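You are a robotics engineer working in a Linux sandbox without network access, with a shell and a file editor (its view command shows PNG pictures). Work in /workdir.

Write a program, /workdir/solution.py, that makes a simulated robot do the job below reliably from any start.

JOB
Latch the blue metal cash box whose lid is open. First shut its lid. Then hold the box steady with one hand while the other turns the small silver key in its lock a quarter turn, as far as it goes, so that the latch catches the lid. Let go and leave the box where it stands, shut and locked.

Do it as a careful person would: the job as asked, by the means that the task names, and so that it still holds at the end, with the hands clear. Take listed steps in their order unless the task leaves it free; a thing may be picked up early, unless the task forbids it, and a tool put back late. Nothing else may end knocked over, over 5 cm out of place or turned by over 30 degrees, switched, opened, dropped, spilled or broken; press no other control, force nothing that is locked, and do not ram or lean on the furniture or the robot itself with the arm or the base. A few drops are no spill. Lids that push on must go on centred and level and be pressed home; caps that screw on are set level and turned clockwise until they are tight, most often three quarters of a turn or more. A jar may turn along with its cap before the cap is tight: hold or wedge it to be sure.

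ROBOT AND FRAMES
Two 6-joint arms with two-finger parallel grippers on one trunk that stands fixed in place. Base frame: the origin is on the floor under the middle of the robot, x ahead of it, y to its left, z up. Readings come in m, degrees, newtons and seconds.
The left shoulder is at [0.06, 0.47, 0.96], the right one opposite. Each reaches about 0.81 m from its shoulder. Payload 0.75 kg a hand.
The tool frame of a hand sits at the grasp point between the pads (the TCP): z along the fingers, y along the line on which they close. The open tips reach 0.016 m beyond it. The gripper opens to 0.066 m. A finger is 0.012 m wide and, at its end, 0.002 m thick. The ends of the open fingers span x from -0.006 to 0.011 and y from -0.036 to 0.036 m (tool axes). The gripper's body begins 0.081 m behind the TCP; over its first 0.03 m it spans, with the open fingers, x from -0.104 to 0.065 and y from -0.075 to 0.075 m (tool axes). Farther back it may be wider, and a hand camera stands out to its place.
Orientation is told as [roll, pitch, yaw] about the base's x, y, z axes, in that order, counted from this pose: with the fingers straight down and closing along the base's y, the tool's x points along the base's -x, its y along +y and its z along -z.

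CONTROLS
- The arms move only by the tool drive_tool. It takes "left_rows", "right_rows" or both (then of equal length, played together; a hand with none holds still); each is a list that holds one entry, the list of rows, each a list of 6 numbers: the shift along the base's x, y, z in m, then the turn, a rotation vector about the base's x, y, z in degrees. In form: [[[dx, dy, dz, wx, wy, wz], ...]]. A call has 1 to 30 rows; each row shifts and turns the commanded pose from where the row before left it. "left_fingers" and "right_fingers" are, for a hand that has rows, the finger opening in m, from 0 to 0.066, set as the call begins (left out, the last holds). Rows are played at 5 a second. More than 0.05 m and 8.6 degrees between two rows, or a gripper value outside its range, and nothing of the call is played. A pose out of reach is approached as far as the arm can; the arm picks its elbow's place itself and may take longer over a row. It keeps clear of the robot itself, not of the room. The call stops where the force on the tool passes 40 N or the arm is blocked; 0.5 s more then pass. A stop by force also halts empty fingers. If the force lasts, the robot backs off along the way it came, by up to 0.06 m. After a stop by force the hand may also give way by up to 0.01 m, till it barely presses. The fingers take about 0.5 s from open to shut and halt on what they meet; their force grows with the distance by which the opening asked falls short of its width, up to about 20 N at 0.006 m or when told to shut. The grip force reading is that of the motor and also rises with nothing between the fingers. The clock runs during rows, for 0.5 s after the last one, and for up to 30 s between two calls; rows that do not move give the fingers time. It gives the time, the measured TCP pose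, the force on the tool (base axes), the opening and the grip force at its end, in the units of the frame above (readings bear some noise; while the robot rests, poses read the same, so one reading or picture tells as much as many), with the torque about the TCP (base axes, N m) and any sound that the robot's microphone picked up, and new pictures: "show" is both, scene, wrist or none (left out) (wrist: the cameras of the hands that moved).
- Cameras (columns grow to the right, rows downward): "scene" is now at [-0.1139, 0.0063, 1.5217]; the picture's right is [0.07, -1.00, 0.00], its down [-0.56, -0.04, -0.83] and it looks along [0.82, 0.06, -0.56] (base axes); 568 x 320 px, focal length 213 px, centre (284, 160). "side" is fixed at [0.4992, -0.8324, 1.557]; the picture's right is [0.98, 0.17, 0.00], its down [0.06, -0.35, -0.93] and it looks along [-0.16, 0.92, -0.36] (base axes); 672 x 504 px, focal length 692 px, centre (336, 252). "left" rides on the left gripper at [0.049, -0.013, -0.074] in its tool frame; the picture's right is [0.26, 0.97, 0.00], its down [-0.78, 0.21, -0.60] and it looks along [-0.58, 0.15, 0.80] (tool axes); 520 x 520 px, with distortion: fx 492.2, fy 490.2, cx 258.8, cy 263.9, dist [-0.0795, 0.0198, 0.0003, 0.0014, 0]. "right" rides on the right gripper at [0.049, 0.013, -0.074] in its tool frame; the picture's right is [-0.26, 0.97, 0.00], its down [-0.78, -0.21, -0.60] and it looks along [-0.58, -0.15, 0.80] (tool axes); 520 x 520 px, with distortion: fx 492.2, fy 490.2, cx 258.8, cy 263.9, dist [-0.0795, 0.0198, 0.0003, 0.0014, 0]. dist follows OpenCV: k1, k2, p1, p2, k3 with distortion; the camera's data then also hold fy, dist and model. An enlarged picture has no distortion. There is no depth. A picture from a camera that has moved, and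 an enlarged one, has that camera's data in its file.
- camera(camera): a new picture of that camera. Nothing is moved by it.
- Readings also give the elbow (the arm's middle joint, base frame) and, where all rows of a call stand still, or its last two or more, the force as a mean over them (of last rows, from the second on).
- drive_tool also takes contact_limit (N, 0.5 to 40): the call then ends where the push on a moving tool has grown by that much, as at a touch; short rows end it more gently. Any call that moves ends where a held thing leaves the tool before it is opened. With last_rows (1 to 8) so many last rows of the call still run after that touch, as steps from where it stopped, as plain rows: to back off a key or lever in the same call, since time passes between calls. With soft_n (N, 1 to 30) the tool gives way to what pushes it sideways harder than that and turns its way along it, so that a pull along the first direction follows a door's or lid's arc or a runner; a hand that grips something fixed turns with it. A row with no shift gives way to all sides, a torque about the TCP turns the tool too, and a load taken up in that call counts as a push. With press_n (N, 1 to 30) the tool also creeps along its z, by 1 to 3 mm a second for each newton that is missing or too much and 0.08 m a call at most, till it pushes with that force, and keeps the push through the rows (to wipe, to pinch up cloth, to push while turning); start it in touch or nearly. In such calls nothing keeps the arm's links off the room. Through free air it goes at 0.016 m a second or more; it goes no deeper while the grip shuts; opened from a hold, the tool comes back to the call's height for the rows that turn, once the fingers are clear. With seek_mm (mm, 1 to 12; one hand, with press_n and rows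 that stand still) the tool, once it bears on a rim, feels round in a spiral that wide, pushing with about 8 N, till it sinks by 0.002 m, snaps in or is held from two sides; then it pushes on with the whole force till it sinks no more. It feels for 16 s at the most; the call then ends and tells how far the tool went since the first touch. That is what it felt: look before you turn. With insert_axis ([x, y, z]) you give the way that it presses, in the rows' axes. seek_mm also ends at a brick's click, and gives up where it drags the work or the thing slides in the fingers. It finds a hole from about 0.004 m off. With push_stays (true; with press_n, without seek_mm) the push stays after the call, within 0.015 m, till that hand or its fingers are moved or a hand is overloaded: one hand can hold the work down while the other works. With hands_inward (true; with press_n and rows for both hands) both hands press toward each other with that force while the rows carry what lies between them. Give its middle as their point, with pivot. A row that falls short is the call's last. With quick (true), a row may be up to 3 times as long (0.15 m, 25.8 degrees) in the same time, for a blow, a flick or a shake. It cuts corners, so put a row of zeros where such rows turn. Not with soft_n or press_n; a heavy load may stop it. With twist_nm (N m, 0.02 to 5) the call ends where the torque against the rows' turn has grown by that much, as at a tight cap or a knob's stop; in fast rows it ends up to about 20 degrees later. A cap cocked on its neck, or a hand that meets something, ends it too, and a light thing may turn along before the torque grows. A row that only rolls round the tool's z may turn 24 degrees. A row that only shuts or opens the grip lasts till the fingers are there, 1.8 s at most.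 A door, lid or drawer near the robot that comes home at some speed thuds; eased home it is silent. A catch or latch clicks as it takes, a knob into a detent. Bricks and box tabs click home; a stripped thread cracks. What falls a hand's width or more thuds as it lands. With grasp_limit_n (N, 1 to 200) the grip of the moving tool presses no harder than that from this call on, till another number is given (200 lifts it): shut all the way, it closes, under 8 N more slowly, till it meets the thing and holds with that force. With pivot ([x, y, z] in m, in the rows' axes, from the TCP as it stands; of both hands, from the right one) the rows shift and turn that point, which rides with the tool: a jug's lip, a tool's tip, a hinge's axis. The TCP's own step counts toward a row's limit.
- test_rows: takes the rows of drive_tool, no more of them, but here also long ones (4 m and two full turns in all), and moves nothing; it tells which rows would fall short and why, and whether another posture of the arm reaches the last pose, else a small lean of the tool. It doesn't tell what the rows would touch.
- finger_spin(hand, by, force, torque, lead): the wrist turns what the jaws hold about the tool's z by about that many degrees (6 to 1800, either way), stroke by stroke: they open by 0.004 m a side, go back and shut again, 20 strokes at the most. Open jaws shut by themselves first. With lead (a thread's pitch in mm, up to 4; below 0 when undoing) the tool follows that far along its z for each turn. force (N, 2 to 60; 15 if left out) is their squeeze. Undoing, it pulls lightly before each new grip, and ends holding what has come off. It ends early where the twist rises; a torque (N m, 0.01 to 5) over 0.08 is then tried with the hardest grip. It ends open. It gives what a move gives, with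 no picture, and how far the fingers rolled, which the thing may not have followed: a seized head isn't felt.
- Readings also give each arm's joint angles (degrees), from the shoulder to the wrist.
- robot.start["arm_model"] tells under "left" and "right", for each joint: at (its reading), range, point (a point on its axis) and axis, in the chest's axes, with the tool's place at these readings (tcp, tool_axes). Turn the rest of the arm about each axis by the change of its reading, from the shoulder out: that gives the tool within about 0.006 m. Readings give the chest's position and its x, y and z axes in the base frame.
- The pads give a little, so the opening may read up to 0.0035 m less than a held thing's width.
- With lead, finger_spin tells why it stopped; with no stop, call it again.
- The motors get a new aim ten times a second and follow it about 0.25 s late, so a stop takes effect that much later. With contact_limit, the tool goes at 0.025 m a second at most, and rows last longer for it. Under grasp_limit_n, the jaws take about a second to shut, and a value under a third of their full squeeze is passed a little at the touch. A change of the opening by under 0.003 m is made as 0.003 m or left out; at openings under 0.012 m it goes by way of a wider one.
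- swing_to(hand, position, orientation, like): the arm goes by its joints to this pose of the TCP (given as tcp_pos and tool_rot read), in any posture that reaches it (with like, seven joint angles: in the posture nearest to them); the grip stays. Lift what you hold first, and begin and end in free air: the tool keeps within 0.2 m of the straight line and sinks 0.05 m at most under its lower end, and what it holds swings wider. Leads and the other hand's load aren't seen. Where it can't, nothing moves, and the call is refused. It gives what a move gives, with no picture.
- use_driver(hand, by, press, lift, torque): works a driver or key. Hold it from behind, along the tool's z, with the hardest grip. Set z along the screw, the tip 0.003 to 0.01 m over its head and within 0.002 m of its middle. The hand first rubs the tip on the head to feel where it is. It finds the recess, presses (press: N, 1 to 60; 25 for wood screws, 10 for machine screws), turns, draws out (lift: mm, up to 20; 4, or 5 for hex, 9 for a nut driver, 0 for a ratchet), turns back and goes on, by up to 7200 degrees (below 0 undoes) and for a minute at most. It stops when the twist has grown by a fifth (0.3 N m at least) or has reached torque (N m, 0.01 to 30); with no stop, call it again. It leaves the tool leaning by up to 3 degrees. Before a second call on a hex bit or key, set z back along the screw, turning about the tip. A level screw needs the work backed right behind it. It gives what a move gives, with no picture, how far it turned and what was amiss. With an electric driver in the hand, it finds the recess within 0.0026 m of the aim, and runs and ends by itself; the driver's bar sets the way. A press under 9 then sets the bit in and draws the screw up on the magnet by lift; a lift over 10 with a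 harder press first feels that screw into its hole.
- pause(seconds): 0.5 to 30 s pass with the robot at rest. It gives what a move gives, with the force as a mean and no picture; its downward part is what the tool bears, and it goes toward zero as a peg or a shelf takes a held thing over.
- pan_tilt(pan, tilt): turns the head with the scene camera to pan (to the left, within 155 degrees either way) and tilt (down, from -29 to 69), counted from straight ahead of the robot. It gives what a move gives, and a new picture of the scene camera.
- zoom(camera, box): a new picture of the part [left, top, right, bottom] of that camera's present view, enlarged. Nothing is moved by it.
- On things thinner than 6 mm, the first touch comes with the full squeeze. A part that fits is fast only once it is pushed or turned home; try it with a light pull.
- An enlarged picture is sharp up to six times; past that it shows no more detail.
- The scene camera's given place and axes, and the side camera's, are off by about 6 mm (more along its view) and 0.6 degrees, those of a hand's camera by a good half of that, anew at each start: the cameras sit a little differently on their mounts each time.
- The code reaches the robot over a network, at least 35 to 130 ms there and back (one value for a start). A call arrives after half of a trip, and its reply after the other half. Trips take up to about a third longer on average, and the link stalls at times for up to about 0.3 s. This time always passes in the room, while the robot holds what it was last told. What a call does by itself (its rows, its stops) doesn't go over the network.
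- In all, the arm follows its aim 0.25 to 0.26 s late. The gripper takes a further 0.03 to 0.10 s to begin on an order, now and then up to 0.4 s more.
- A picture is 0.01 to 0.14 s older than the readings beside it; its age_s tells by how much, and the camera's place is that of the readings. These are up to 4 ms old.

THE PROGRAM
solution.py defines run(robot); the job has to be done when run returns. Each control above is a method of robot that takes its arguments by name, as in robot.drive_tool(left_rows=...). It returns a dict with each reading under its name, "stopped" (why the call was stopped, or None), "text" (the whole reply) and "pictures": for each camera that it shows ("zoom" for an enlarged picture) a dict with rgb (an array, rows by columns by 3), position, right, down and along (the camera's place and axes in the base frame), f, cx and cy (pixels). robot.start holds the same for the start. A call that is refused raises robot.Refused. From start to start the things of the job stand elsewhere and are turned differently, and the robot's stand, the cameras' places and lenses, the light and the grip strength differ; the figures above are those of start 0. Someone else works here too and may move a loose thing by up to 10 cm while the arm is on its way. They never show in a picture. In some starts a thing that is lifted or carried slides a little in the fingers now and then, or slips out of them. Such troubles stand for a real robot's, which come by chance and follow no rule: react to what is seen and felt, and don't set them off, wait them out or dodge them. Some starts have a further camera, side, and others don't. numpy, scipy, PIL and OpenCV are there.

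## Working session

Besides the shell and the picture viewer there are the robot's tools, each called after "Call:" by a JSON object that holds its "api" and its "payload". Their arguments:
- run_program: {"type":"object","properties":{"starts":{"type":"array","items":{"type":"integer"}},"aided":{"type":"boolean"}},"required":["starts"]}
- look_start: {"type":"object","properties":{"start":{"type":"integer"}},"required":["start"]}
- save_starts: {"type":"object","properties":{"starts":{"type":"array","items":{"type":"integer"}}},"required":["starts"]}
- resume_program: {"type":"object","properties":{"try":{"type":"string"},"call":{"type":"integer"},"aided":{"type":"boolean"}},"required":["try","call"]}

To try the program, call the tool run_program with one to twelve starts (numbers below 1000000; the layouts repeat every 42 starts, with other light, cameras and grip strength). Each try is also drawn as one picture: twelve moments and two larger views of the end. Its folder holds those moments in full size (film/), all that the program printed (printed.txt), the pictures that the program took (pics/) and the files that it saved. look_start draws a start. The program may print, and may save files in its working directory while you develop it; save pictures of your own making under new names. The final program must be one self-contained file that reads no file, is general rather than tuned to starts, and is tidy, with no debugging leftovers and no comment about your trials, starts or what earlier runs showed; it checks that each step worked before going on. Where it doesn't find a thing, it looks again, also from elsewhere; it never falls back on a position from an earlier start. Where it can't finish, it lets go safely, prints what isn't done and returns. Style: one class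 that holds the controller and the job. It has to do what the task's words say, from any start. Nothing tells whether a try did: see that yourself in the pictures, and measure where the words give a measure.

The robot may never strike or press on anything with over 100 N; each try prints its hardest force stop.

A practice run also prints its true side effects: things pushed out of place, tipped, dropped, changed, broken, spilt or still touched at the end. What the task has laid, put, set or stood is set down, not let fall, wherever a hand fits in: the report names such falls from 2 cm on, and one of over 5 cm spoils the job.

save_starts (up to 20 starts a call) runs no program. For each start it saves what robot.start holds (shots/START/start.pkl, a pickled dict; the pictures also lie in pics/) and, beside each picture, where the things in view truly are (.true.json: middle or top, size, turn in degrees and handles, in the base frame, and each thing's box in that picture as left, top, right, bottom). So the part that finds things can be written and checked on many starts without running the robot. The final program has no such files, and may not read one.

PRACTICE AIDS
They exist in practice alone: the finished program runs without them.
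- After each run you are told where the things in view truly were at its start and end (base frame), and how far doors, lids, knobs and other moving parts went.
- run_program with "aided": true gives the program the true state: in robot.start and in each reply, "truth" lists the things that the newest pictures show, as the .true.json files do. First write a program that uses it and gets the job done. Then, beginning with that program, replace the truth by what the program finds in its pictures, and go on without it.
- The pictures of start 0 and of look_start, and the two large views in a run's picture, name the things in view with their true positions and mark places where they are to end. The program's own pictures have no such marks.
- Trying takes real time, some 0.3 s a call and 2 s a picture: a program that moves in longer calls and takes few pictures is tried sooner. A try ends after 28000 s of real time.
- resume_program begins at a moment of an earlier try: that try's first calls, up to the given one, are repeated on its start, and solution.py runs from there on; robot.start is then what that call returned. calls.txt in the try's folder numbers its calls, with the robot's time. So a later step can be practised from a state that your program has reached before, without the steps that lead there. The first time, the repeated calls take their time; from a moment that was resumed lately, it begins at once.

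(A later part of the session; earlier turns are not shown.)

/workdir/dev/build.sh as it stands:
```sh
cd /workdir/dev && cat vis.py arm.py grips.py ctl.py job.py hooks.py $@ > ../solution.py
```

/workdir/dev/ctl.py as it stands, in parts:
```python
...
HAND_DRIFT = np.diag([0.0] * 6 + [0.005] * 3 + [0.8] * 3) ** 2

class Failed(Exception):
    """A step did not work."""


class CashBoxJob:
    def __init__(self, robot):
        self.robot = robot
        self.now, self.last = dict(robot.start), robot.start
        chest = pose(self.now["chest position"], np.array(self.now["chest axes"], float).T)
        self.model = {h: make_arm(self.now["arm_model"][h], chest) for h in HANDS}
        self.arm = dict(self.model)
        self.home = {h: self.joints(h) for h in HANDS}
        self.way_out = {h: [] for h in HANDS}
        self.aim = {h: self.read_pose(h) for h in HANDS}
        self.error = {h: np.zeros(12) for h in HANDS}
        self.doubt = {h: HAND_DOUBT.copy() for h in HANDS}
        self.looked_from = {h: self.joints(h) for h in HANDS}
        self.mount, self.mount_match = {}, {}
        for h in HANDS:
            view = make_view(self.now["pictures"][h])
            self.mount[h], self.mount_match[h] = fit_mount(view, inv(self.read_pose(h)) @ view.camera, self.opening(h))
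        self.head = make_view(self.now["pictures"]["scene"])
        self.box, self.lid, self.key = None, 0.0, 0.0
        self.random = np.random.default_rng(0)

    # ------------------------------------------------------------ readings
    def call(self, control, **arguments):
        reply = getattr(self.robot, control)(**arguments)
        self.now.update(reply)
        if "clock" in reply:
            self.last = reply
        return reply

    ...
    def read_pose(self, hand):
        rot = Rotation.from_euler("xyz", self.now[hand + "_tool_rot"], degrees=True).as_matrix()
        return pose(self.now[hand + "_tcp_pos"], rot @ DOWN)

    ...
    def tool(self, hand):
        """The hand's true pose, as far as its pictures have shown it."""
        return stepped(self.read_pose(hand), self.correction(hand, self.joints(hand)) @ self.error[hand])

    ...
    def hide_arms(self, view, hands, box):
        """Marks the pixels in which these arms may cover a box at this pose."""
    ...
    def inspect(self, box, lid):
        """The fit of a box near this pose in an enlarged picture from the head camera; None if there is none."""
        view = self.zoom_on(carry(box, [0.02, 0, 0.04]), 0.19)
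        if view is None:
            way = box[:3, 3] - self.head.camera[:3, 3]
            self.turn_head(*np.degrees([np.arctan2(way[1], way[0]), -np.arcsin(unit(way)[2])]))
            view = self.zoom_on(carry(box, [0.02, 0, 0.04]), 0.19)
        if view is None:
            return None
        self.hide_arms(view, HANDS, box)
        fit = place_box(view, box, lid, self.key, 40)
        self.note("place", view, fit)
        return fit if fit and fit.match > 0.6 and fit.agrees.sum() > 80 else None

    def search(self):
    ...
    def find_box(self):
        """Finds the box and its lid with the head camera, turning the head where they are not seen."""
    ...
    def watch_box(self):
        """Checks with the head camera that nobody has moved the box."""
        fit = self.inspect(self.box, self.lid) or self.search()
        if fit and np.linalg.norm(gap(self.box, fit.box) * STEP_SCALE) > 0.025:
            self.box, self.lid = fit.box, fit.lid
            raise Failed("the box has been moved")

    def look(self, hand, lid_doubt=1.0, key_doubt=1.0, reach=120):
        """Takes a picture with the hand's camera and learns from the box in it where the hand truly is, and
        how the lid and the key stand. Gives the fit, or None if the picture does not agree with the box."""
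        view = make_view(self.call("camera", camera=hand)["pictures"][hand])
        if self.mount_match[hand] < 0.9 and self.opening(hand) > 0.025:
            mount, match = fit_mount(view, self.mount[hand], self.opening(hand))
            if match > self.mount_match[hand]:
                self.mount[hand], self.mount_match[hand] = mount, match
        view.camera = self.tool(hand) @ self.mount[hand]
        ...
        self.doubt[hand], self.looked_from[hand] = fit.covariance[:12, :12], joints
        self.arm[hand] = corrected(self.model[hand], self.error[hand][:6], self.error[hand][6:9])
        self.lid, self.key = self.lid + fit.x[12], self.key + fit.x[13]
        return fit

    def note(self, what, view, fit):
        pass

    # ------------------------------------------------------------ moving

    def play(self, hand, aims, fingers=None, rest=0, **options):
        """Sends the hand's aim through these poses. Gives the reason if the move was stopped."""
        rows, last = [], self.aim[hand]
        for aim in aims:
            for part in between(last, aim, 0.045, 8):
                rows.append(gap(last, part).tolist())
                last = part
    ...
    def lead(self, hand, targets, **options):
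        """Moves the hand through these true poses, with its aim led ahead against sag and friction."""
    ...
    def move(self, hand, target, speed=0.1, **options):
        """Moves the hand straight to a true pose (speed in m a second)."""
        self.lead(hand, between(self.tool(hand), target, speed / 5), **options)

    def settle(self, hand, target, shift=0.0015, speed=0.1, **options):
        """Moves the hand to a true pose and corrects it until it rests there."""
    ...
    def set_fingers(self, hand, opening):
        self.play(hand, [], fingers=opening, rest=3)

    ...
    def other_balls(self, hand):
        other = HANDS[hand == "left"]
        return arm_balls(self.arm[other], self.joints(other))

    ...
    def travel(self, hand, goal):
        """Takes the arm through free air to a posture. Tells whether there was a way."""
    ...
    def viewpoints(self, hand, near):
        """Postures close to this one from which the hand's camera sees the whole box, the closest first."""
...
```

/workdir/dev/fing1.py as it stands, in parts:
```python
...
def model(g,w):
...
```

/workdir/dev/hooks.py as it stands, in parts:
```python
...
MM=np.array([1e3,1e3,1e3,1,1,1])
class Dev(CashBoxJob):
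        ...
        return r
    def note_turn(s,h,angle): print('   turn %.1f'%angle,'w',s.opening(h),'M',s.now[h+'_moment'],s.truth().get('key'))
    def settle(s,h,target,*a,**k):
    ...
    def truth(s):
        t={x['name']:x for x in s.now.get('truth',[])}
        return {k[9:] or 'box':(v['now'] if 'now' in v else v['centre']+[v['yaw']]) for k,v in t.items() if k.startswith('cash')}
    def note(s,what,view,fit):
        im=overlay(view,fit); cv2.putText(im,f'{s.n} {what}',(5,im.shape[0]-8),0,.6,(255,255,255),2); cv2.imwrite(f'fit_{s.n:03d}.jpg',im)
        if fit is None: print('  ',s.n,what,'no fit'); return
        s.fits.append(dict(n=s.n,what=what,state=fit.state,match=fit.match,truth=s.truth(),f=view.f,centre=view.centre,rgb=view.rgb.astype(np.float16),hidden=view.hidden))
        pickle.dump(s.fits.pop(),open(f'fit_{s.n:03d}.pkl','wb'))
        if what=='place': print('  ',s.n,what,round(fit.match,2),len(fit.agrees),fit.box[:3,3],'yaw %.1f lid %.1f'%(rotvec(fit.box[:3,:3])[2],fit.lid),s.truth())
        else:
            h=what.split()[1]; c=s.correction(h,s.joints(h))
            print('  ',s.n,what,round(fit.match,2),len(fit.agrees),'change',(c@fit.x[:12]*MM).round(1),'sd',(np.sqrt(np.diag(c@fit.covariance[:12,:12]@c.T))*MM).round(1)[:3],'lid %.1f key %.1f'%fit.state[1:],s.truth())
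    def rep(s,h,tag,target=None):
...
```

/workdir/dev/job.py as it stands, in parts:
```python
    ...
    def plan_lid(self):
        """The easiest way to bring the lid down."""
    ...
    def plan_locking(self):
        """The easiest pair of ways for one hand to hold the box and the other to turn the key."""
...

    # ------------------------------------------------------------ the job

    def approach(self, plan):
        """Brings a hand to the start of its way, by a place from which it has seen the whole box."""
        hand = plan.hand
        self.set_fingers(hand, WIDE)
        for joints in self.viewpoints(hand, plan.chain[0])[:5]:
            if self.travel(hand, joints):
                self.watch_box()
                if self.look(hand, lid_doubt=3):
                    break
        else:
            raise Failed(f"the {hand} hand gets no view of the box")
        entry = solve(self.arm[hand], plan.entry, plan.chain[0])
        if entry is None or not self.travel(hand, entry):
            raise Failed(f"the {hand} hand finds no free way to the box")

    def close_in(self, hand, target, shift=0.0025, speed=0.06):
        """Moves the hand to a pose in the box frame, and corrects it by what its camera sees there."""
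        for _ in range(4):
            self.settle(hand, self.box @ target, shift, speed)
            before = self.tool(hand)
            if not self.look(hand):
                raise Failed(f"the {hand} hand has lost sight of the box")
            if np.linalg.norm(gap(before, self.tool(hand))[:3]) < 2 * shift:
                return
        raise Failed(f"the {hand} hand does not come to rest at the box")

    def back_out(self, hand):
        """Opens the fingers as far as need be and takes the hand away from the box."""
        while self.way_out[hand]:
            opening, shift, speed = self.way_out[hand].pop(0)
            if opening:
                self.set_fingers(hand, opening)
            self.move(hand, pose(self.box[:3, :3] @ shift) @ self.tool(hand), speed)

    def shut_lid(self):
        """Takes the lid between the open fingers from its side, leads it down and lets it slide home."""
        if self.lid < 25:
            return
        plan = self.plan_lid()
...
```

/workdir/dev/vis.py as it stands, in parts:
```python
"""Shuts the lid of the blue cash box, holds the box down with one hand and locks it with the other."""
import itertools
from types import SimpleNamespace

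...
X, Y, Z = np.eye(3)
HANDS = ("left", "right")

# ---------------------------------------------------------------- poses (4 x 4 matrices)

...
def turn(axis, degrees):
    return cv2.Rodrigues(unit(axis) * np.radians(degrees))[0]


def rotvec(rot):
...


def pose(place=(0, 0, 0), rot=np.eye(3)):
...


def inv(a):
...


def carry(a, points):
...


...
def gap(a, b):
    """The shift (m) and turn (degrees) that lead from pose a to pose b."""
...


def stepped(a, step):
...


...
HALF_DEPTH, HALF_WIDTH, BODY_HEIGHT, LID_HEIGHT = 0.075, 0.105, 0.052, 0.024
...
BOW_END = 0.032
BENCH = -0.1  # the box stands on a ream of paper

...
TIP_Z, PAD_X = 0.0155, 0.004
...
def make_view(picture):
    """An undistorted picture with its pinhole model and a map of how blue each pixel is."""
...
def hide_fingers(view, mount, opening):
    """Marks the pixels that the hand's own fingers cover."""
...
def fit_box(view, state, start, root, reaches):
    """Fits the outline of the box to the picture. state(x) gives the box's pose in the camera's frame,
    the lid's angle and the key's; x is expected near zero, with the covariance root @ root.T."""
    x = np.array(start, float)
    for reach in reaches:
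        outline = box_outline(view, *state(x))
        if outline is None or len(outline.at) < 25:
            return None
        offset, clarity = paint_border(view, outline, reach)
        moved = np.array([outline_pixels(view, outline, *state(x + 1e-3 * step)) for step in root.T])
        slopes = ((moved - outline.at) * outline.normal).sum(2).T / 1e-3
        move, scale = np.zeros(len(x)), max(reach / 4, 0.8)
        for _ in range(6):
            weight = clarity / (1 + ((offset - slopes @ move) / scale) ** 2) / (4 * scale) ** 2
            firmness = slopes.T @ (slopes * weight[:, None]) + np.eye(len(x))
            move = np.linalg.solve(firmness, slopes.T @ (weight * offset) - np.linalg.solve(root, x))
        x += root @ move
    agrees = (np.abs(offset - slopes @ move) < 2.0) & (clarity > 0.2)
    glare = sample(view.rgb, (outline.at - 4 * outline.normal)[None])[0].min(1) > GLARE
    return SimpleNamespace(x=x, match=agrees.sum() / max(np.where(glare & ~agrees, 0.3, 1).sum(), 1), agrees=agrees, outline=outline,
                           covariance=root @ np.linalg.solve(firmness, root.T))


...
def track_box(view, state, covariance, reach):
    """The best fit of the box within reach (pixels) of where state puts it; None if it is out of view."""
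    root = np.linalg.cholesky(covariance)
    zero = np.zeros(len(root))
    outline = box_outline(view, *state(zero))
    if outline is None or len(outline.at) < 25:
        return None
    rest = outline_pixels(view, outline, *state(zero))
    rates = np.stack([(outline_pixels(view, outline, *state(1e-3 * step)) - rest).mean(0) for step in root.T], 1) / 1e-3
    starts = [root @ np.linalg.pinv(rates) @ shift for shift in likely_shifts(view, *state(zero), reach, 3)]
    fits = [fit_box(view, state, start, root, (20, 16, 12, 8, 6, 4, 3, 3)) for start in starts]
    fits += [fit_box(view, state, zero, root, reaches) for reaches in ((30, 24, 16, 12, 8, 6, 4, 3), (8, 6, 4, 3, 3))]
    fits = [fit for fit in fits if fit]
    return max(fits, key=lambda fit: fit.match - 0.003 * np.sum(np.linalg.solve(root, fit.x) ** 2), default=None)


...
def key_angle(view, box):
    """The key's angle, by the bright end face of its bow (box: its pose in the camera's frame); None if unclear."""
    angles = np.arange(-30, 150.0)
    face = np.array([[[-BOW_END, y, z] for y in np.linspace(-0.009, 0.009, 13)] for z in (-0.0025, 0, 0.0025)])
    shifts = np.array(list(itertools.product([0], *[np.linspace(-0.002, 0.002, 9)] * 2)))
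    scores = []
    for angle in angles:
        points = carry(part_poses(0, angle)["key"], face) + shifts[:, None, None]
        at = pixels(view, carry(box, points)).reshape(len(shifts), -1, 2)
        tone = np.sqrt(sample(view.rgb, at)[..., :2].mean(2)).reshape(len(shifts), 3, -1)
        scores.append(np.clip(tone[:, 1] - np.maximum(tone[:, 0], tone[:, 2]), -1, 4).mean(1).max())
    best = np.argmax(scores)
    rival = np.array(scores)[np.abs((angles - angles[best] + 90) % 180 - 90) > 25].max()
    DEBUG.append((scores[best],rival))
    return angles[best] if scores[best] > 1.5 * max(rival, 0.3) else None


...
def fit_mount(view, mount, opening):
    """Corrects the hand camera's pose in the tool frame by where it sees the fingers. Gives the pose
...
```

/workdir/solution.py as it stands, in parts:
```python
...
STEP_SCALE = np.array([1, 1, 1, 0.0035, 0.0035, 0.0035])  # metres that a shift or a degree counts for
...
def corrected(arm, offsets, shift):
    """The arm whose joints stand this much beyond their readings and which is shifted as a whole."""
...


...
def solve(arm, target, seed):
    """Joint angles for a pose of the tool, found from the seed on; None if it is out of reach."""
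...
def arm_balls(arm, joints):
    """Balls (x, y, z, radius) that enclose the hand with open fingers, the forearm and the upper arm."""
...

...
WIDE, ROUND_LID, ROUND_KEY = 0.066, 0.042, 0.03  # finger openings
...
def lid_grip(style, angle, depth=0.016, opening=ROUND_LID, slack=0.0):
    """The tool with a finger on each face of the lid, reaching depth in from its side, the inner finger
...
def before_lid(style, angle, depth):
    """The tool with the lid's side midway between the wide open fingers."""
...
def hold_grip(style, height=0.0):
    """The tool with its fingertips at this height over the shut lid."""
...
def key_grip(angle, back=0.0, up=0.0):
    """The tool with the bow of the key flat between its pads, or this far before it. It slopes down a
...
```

```bash
cd /workdir/dev && cp ctl.py ctl_old2.py && cp job.py job_old2.py && python3 - <<'EOF'
s=open('vis.py').read()
s=s.replace('''    DEBUG.append((scores[best],rival))
    return angles[best] if scores[best] > 1.5 * max(rival, 0.3) else None''','''    return angles[best] if scores[best] > 1.2 * max(rival, 0.6) else None''')
s=s.replace('''np.clip(tone[:, 1] - np.maximum(tone[:, 0], tone[:, 2]), -1, 4)''','''np.clip(tone[:, 1] - np.maximum(tone[:, 0], tone[:, 2]), -1, 6)''')
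s=s.replace('''    return SimpleNamespace(x=x, match=agrees.sum() / max(np.where(glare & ~agrees, 0.3, 1).sum(), 1), agrees=agrees, outline=outline,
                           covariance=root @ np.linalg.solve(firmness, root.T))''','''    return SimpleNamespace(x=x, covariance=root @ np.linalg.solve(firmness, root.T), support=agrees.sum(),
                           match=agrees.sum() / np.where(glare & ~agrees, 0.3, 1).sum(),
                           agrees=agrees, outline=outline,  # DEV
                           surprise=np.sum(np.linalg.solve(root, x) ** 2))''')
s=s.replace('''    fits = [fit for fit in fits if fit]
    return max(fits, key=lambda fit: fit.match - 0.003 * np.sum(np.linalg.solve(root, fit.x) ** 2), default=None)''','''    return max(filter(None, fits), key=lambda fit: fit.match - 0.003 * fit.surprise, default=None)''')
open('vis.py','w').write(s)

s=open('ctl.py').read()
s=s.replace('''class Failed(Exception):
    """A step did not work."""


class CashBoxJob:
''','''class CashBoxJob:
    """Drives the robot through the job. A step that does not work raises a RuntimeError that says why."""

''')
s=s.replace('Failed(','RuntimeError(')
s=s.replace('''        self.box, self.lid, self.key = None, 0.0, 0.0
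''','''        self.box, self.lid, self.key = None, 0.0, 0.0
        self.shut = self.locked = False
''')
s=s.replace('''        self.note("place", view, fit)
        return fit if fit and fit.match > 0.6 and fit.agrees.sum() > 80 else None
''','''        self.note("place", view, fit)  # DEV
        if fit is None or fit.match < 0.62 or fit.support < 80:
            return None
        if self.box is not None:  # a picture tells distance poorly, and the box stays at its height
            eye, way = view.camera[:3, 3], fit.box[:3, 3] - view.camera[:3, 3]
            fit.box[:3, 3] = eye + way * (self.box[2, 3] - eye[2]) / way[2]
        return fit
''')
s=s.replace('''        if fit and np.linalg.norm(gap(self.box, fit.box) * STEP_SCALE) > 0.025:
''','''        self.note_watch(fit)  # DEV
        if fit and np.linalg.norm(gap(self.box, fit.box) * STEP_SCALE) > 0.014:
''')
a=s.index('    def look(self'); b=s.index('    # ------------------------------------------------------------ moving')
s=s[:a]+'''    def look(self, hand, lid_doubt=1.0):
        """Takes a picture with the hand's camera and learns from the box in it where the hand truly is and how
        the lid stands. Gives the picture, or None if it does not agree with the box."""
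        view = make_view(self.call("camera", camera=hand)["pictures"][hand])
        if self.mount_match[hand] < 0.9 and self.opening(hand) > 0.025:
            mount, match = fit_mount(view, self.mount[hand], self.opening(hand))
            if match > self.mount_match[hand]:
                self.mount[hand], self.mount_match[hand] = mount, match
        view.camera = self.tool(hand) @ self.mount[hand]
        hide_fingers(view, self.mount[hand], self.opening(hand))
        self.hide_arms(view, [OTHER[hand]], self.box)
        joints, read = self.joints(hand), self.read_pose(hand)
        correction = self.correction(hand, joints)
        doubt = np.diag([0.0] * 12 + [lid_doubt ** 2])
        moved = np.linalg.norm(joints - self.looked_from[hand])
        doubt[:12, :12] = self.doubt[hand] + HAND_DRIFT * min(0.08 + moved / 50, 1)

        def state(x):
            camera = stepped(read, correction @ (self.error[hand] + x[:12])) @ self.mount[hand]
            return inv(camera) @ self.box, self.lid + x[12], self.key

        fit = track_box(view, state, doubt, 120)
        self.note("look " + hand, view, fit)  # DEV
        if fit is None or fit.match < 0.62 or fit.support < 80 or fit.surprise > 45:
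            return None
        self.error[hand] = self.error[hand] + fit.x[:12]
        self.doubt[hand], self.looked_from[hand] = fit.covariance[:12, :12], joints
        self.arm[hand] = corrected(self.model[hand], self.error[hand][:6], self.error[hand][6:9])
        self.lid = max(self.lid + fit.x[12], 0.0)
        view.camera = self.tool(hand) @ self.mount[hand]
        return view

    def read_key(self, view):
        """Takes the key's angle from a picture that look gave. Tells whether it could be seen."""
        angle = view and key_angle(view, inv(view.camera) @ self.box)
        self.note_key(angle)  # DEV
        if angle is not None:
            self.key = float(np.clip(angle, 0, 90))
        return angle is not None

'''+s[b:]
s=s.replace('''        other = HANDS[hand == "left"]
        return arm_balls(self.arm[other], self.joints(other))''','''        return arm_balls(self.arm[OTHER[hand]], self.joints(OTHER[hand]))''')
open('ctl.py','w').write(s)

s=open('vis.py').read()
s=s.replace('''HANDS = ("left", "right")
''','''HANDS = ("left", "right")
OTHER = {"left": "right", "right": "left"}
''')
open('vis.py','w').write(s)

s=open('job.py').read()
s=s.replace('Failed(','RuntimeError(')
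a=s.index('    # ------------------------------------------------------------ the job')
s=s[:a]+'''    # ------------------------------------------------------------ the job

    def approach(self, plan):
        """Brings a hand to the start of its way, by a place from which it has seen the whole box."""
        hand = plan.hand
        self.set_fingers(hand, WIDE)
        for joints in self.viewpoints(hand, plan.chain[0])[:5]:
            if self.travel(hand, joints):
                self.watch_box()
                if self.look(hand, lid_doubt=3):
                    break
        else:
            raise RuntimeError(f"the {hand} hand gets no view of the box")
        entry = solve(self.arm[hand], plan.entry, plan.chain[0])
        if entry is None or not self.travel(hand, entry):
            raise RuntimeError(f"the {hand} hand finds no free way to the box")
        self.watch_box()

    def close_in(self, hand, target, shift=0.0025, speed=0.06):
        """Moves the hand to a pose in the box frame, and corrects it by what its camera sees there.
        Gives the last picture."""
        for _ in range(5):
            self.settle(hand, self.box @ target, shift, speed)
            before = self.tool(hand)
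            view = self.look(hand)
            if view is None:
                self.watch_box()
                self.doubt[hand] = self.doubt[hand] + HAND_DRIFT
            elif np.linalg.norm(gap(before, self.tool(hand))[:3]) < 2 * shift:
                return view
        raise RuntimeError(f"the {hand} hand does not see the box where it should be")

    def step_back(self, hand):
        """Takes the next step on the hand's way out: a finger opening, a shift in the box frame and its speed."""
        opening, shift, speed = self.way_out[hand].pop(0)
        if opening:
            self.set_fingers(hand, opening)
        target = pose(self.box[:3, :3] @ shift) @ self.tool(hand)
        for _ in range(3):
            with contextlib.suppress(RuntimeError):
                return self.move(hand, target, speed)

    def back_out(self, hand):
        while self.way_out[hand]:
            self.step_back(hand)

    def shut_lid(self):
        """Takes the lid between the open fingers from its side, leads it down and lets it slide home."""
        plan = self.plan_lid()
        hand, style, side = plan.hand, plan.style, plan.style[0]
        self.approach(plan)
        self.way_out[hand] = [(None, [0, side * 0.03, 0], 0.015), (None, [0, side * 0.05, 0.03], 0.06)]
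        self.close_in(hand, before_lid(style, self.lid, -0.025), 0.003)
        self.settle(hand, self.box @ before_lid(style, self.lid, 0.016), 0.003, 0.04)
        self.set_fingers(hand, ROUND_LID)
        angle = self.lid - 5
        for goal, opening in ((75, ROUND_LID), (45, ROUND_LID), (25, 0.06), (12, 0.06)):
            if goal < angle:
                way = [self.box @ lid_grip(style, a, opening=opening) for a in np.arange(angle - 2, goal - 1, -2)]
                self.lead(hand, way, fingers=opening)
                self.lid = angle = goal
                if goal < 60:
                    self.look(hand, lid_doubt=6)
        self.settle(hand, self.box @ lid_grip(style, 8, opening=0.06), 0.003, 0.02)
        self.back_out(hand)
        self.lid = 0.0
        if not self.look(hand, lid_doubt=4):
            self.find_box()
        if self.lid > AJAR:
            raise RuntimeError("the lid has not come down")

    def hold_box(self, plan):
        """Sets the shut fingers on the lid and leaves them pressing on it."""
        hand = plan.hand
        self.set_fingers(hand, 0.0)
        self.way_out[hand] = [(None, [0, 0, 0.09], 0.05)]
        self.settle(hand, self.box @ hold_grip(plan.style, 0.015), 0.004, 0.05)
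        for _ in range(4):
            before = self.tool(hand)
            self.lead(hand, [], rest=8, press_n=8, insert_axis=[0, 0, -1], push_stays=True)
            if np.linalg.norm(gap(before, self.tool(hand))[:3]) < 0.002:
                break
        self.check_hold(hand)

    def check_hold(self, hand):
        tip = carry(inv(self.box) @ self.tool(hand), [PAD_X, 0, TIP_Z])
        on_lid = abs(tip[0]) < HALF_DEPTH and abs(tip[1]) < HALF_WIDTH and abs(tip[2] - LID_HEIGHT) < 0.02
        if not on_lid or hand + "_still pressing with" not in self.last:
            raise RuntimeError(f"the {hand} hand does not bear on the lid")

    def pinch_key(self, hand):
        """Shuts the fingers on the bow of the key."""
        self.set_fingers(hand, ROUND_KEY)
        self.way_out[hand] = [(ROUND_KEY, [-0.035, 0, 0.005], 0.03), (None, [-0.03, 0, 0.04], 0.06)]
        self.close_in(hand, key_grip(self.key, 0.022), 0.002, 0.04)
        self.settle(hand, self.box @ key_grip(self.key), 0.0025, 0.02)
        self.lead(hand, [], fingers=0.0, rest=4)
        if not 0.002 < self.opening(hand) < 0.008:
            raise RuntimeError("the fingers have not caught the key")

    def turn_key(self, hand):
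        """Rolls the wrist, in small steps towards the end, until the key's stop begins to pry the fingers apart."""
        narrowest, angle = self.opening(hand), self.key
        while angle < 120:
            self.check_hold(OTHER[hand])
            before = self.read_pose(hand)
            rolls = 4.0 * np.arange(1, np.clip((84 - angle) // 4, 1, 5) + 1)
            if self.play(hand, [self.aim[hand] @ pose(rot=turn(Z, roll)) for roll in rolls], rest=1):
                raise RuntimeError("the hand was stopped while it turned the key")
            angle += max(rotvec(before[:3, :3].T @ self.read_pose(hand)[:3, :3])[2], 1)
            narrowest, self.key = min(narrowest, self.opening(hand)), min(angle, 90.0)
            self.note_turn(hand, angle)  # DEV
            if narrowest < 0.0015:
                raise RuntimeError("the key has slipped out of the fingers")
            if angle > 85 and self.opening(hand) > narrowest + 0.0007:
                return
            if self.opening(hand) > narrowest + 0.003:
                raise RuntimeError("the key jams before it has made a quarter turn")
        raise RuntimeError("the key does not come to a stop")

    def lock(self):
        """Holds the box down with one hand and turns the key with the other."""
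        holding, turning = self.plan_locking()
        hand = turning.hand
        self.approach(turning)
        self.approach(holding)
        self.hold_box(holding)
        self.way_out[hand] = [(None, [-0.02, 0, 0.04], 0.06)]
        self.look(hand, lid_doubt=3)
        self.read_key(self.close_in(hand, key_grip(self.key, 0.05), 0.003))
        self.shut = self.lid < 3
        if not self.shut:
            raise RuntimeError("the lid does not shut fully")
        self.pinch_key(hand)
        self.turn_key(hand)
        self.set_fingers(hand, ROUND_KEY)
        seen = self.read_key(self.look(hand))
        self.step_back(hand)
        if not (self.read_key(self.look(hand)) or seen) or self.key < 84:
            raise RuntimeError("the key is not seen at the end of its quarter turn")
        self.locked = True

    def let_go(self):
        """Takes both hands away from the box and back to where they began."""
        for hand in sorted(HANDS, key=lambda hand: -len(self.way_out[hand])):
            self.back_out(hand)
        for hand in 2 * sorted(HANDS, key=lambda hand: -self.tool(hand)[2, 3]):
            if np.abs(self.joints(hand) - self.home[hand]).max() > 8:
                with contextlib.suppress(RuntimeError):
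                    self.travel(hand, self.home[hand])

    def run(self):
        for _ in range(6):
            try:
                self.find_box()
                self.shut = self.lid < AJAR
                if self.shut and self.locked:
                    print("The cash box is shut and locked.")
                    return
                self.locked = False
                if not self.shut:
                    self.shut_lid()
                self.lock()
            except (RuntimeError, np.linalg.LinAlgError, self.robot.Refused) as trouble:
                print(f"Letting go, as {trouble}.")
            self.let_go()
        if not self.locked:
            print("Not done: " + ("the box is not locked." if self.shut else "the lid is not shut and the box is not locked."))
'''
open('job.py','w').write(s)

s=open('vis.py').read()
s=s.replace('import itertools\n','import contextlib\nimport itertools\n')
s=s.replace('''BENCH = -0.1''','''AJAR = 15  # degrees up to which the holding hand presses the lid home
BENCH = -0.1''')
open('vis.py','w').write(s)

s=open('hooks.py').read()
s=s.replace('''    def note_turn(''','''    def note_key(s,a): print('   KEY',a,s.truth().get('key'))
    def note_watch(s,fit): print('   WATCH',None if fit is None else (gap(s.box,fit.box)*MM).round(1))
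    def note_turn(''')
s=s.replace("round(fit.match,2),len(fit.agrees),'change'","round(fit.match,2),fit.support,'chi %.0f'%fit.surprise,'change'")
s=s.replace("print('  ',s.n,what,round(fit.match,2),len(fit.agrees),fit.box","print('  ',s.n,what,round(fit.match,2),fit.support,fit.box")
open('hooks.py','w').write(s)
EOF
sh build.sh; python3 -c "import ast;ast.parse(open('../solution.py').read())"
```

```text
(no output)
```

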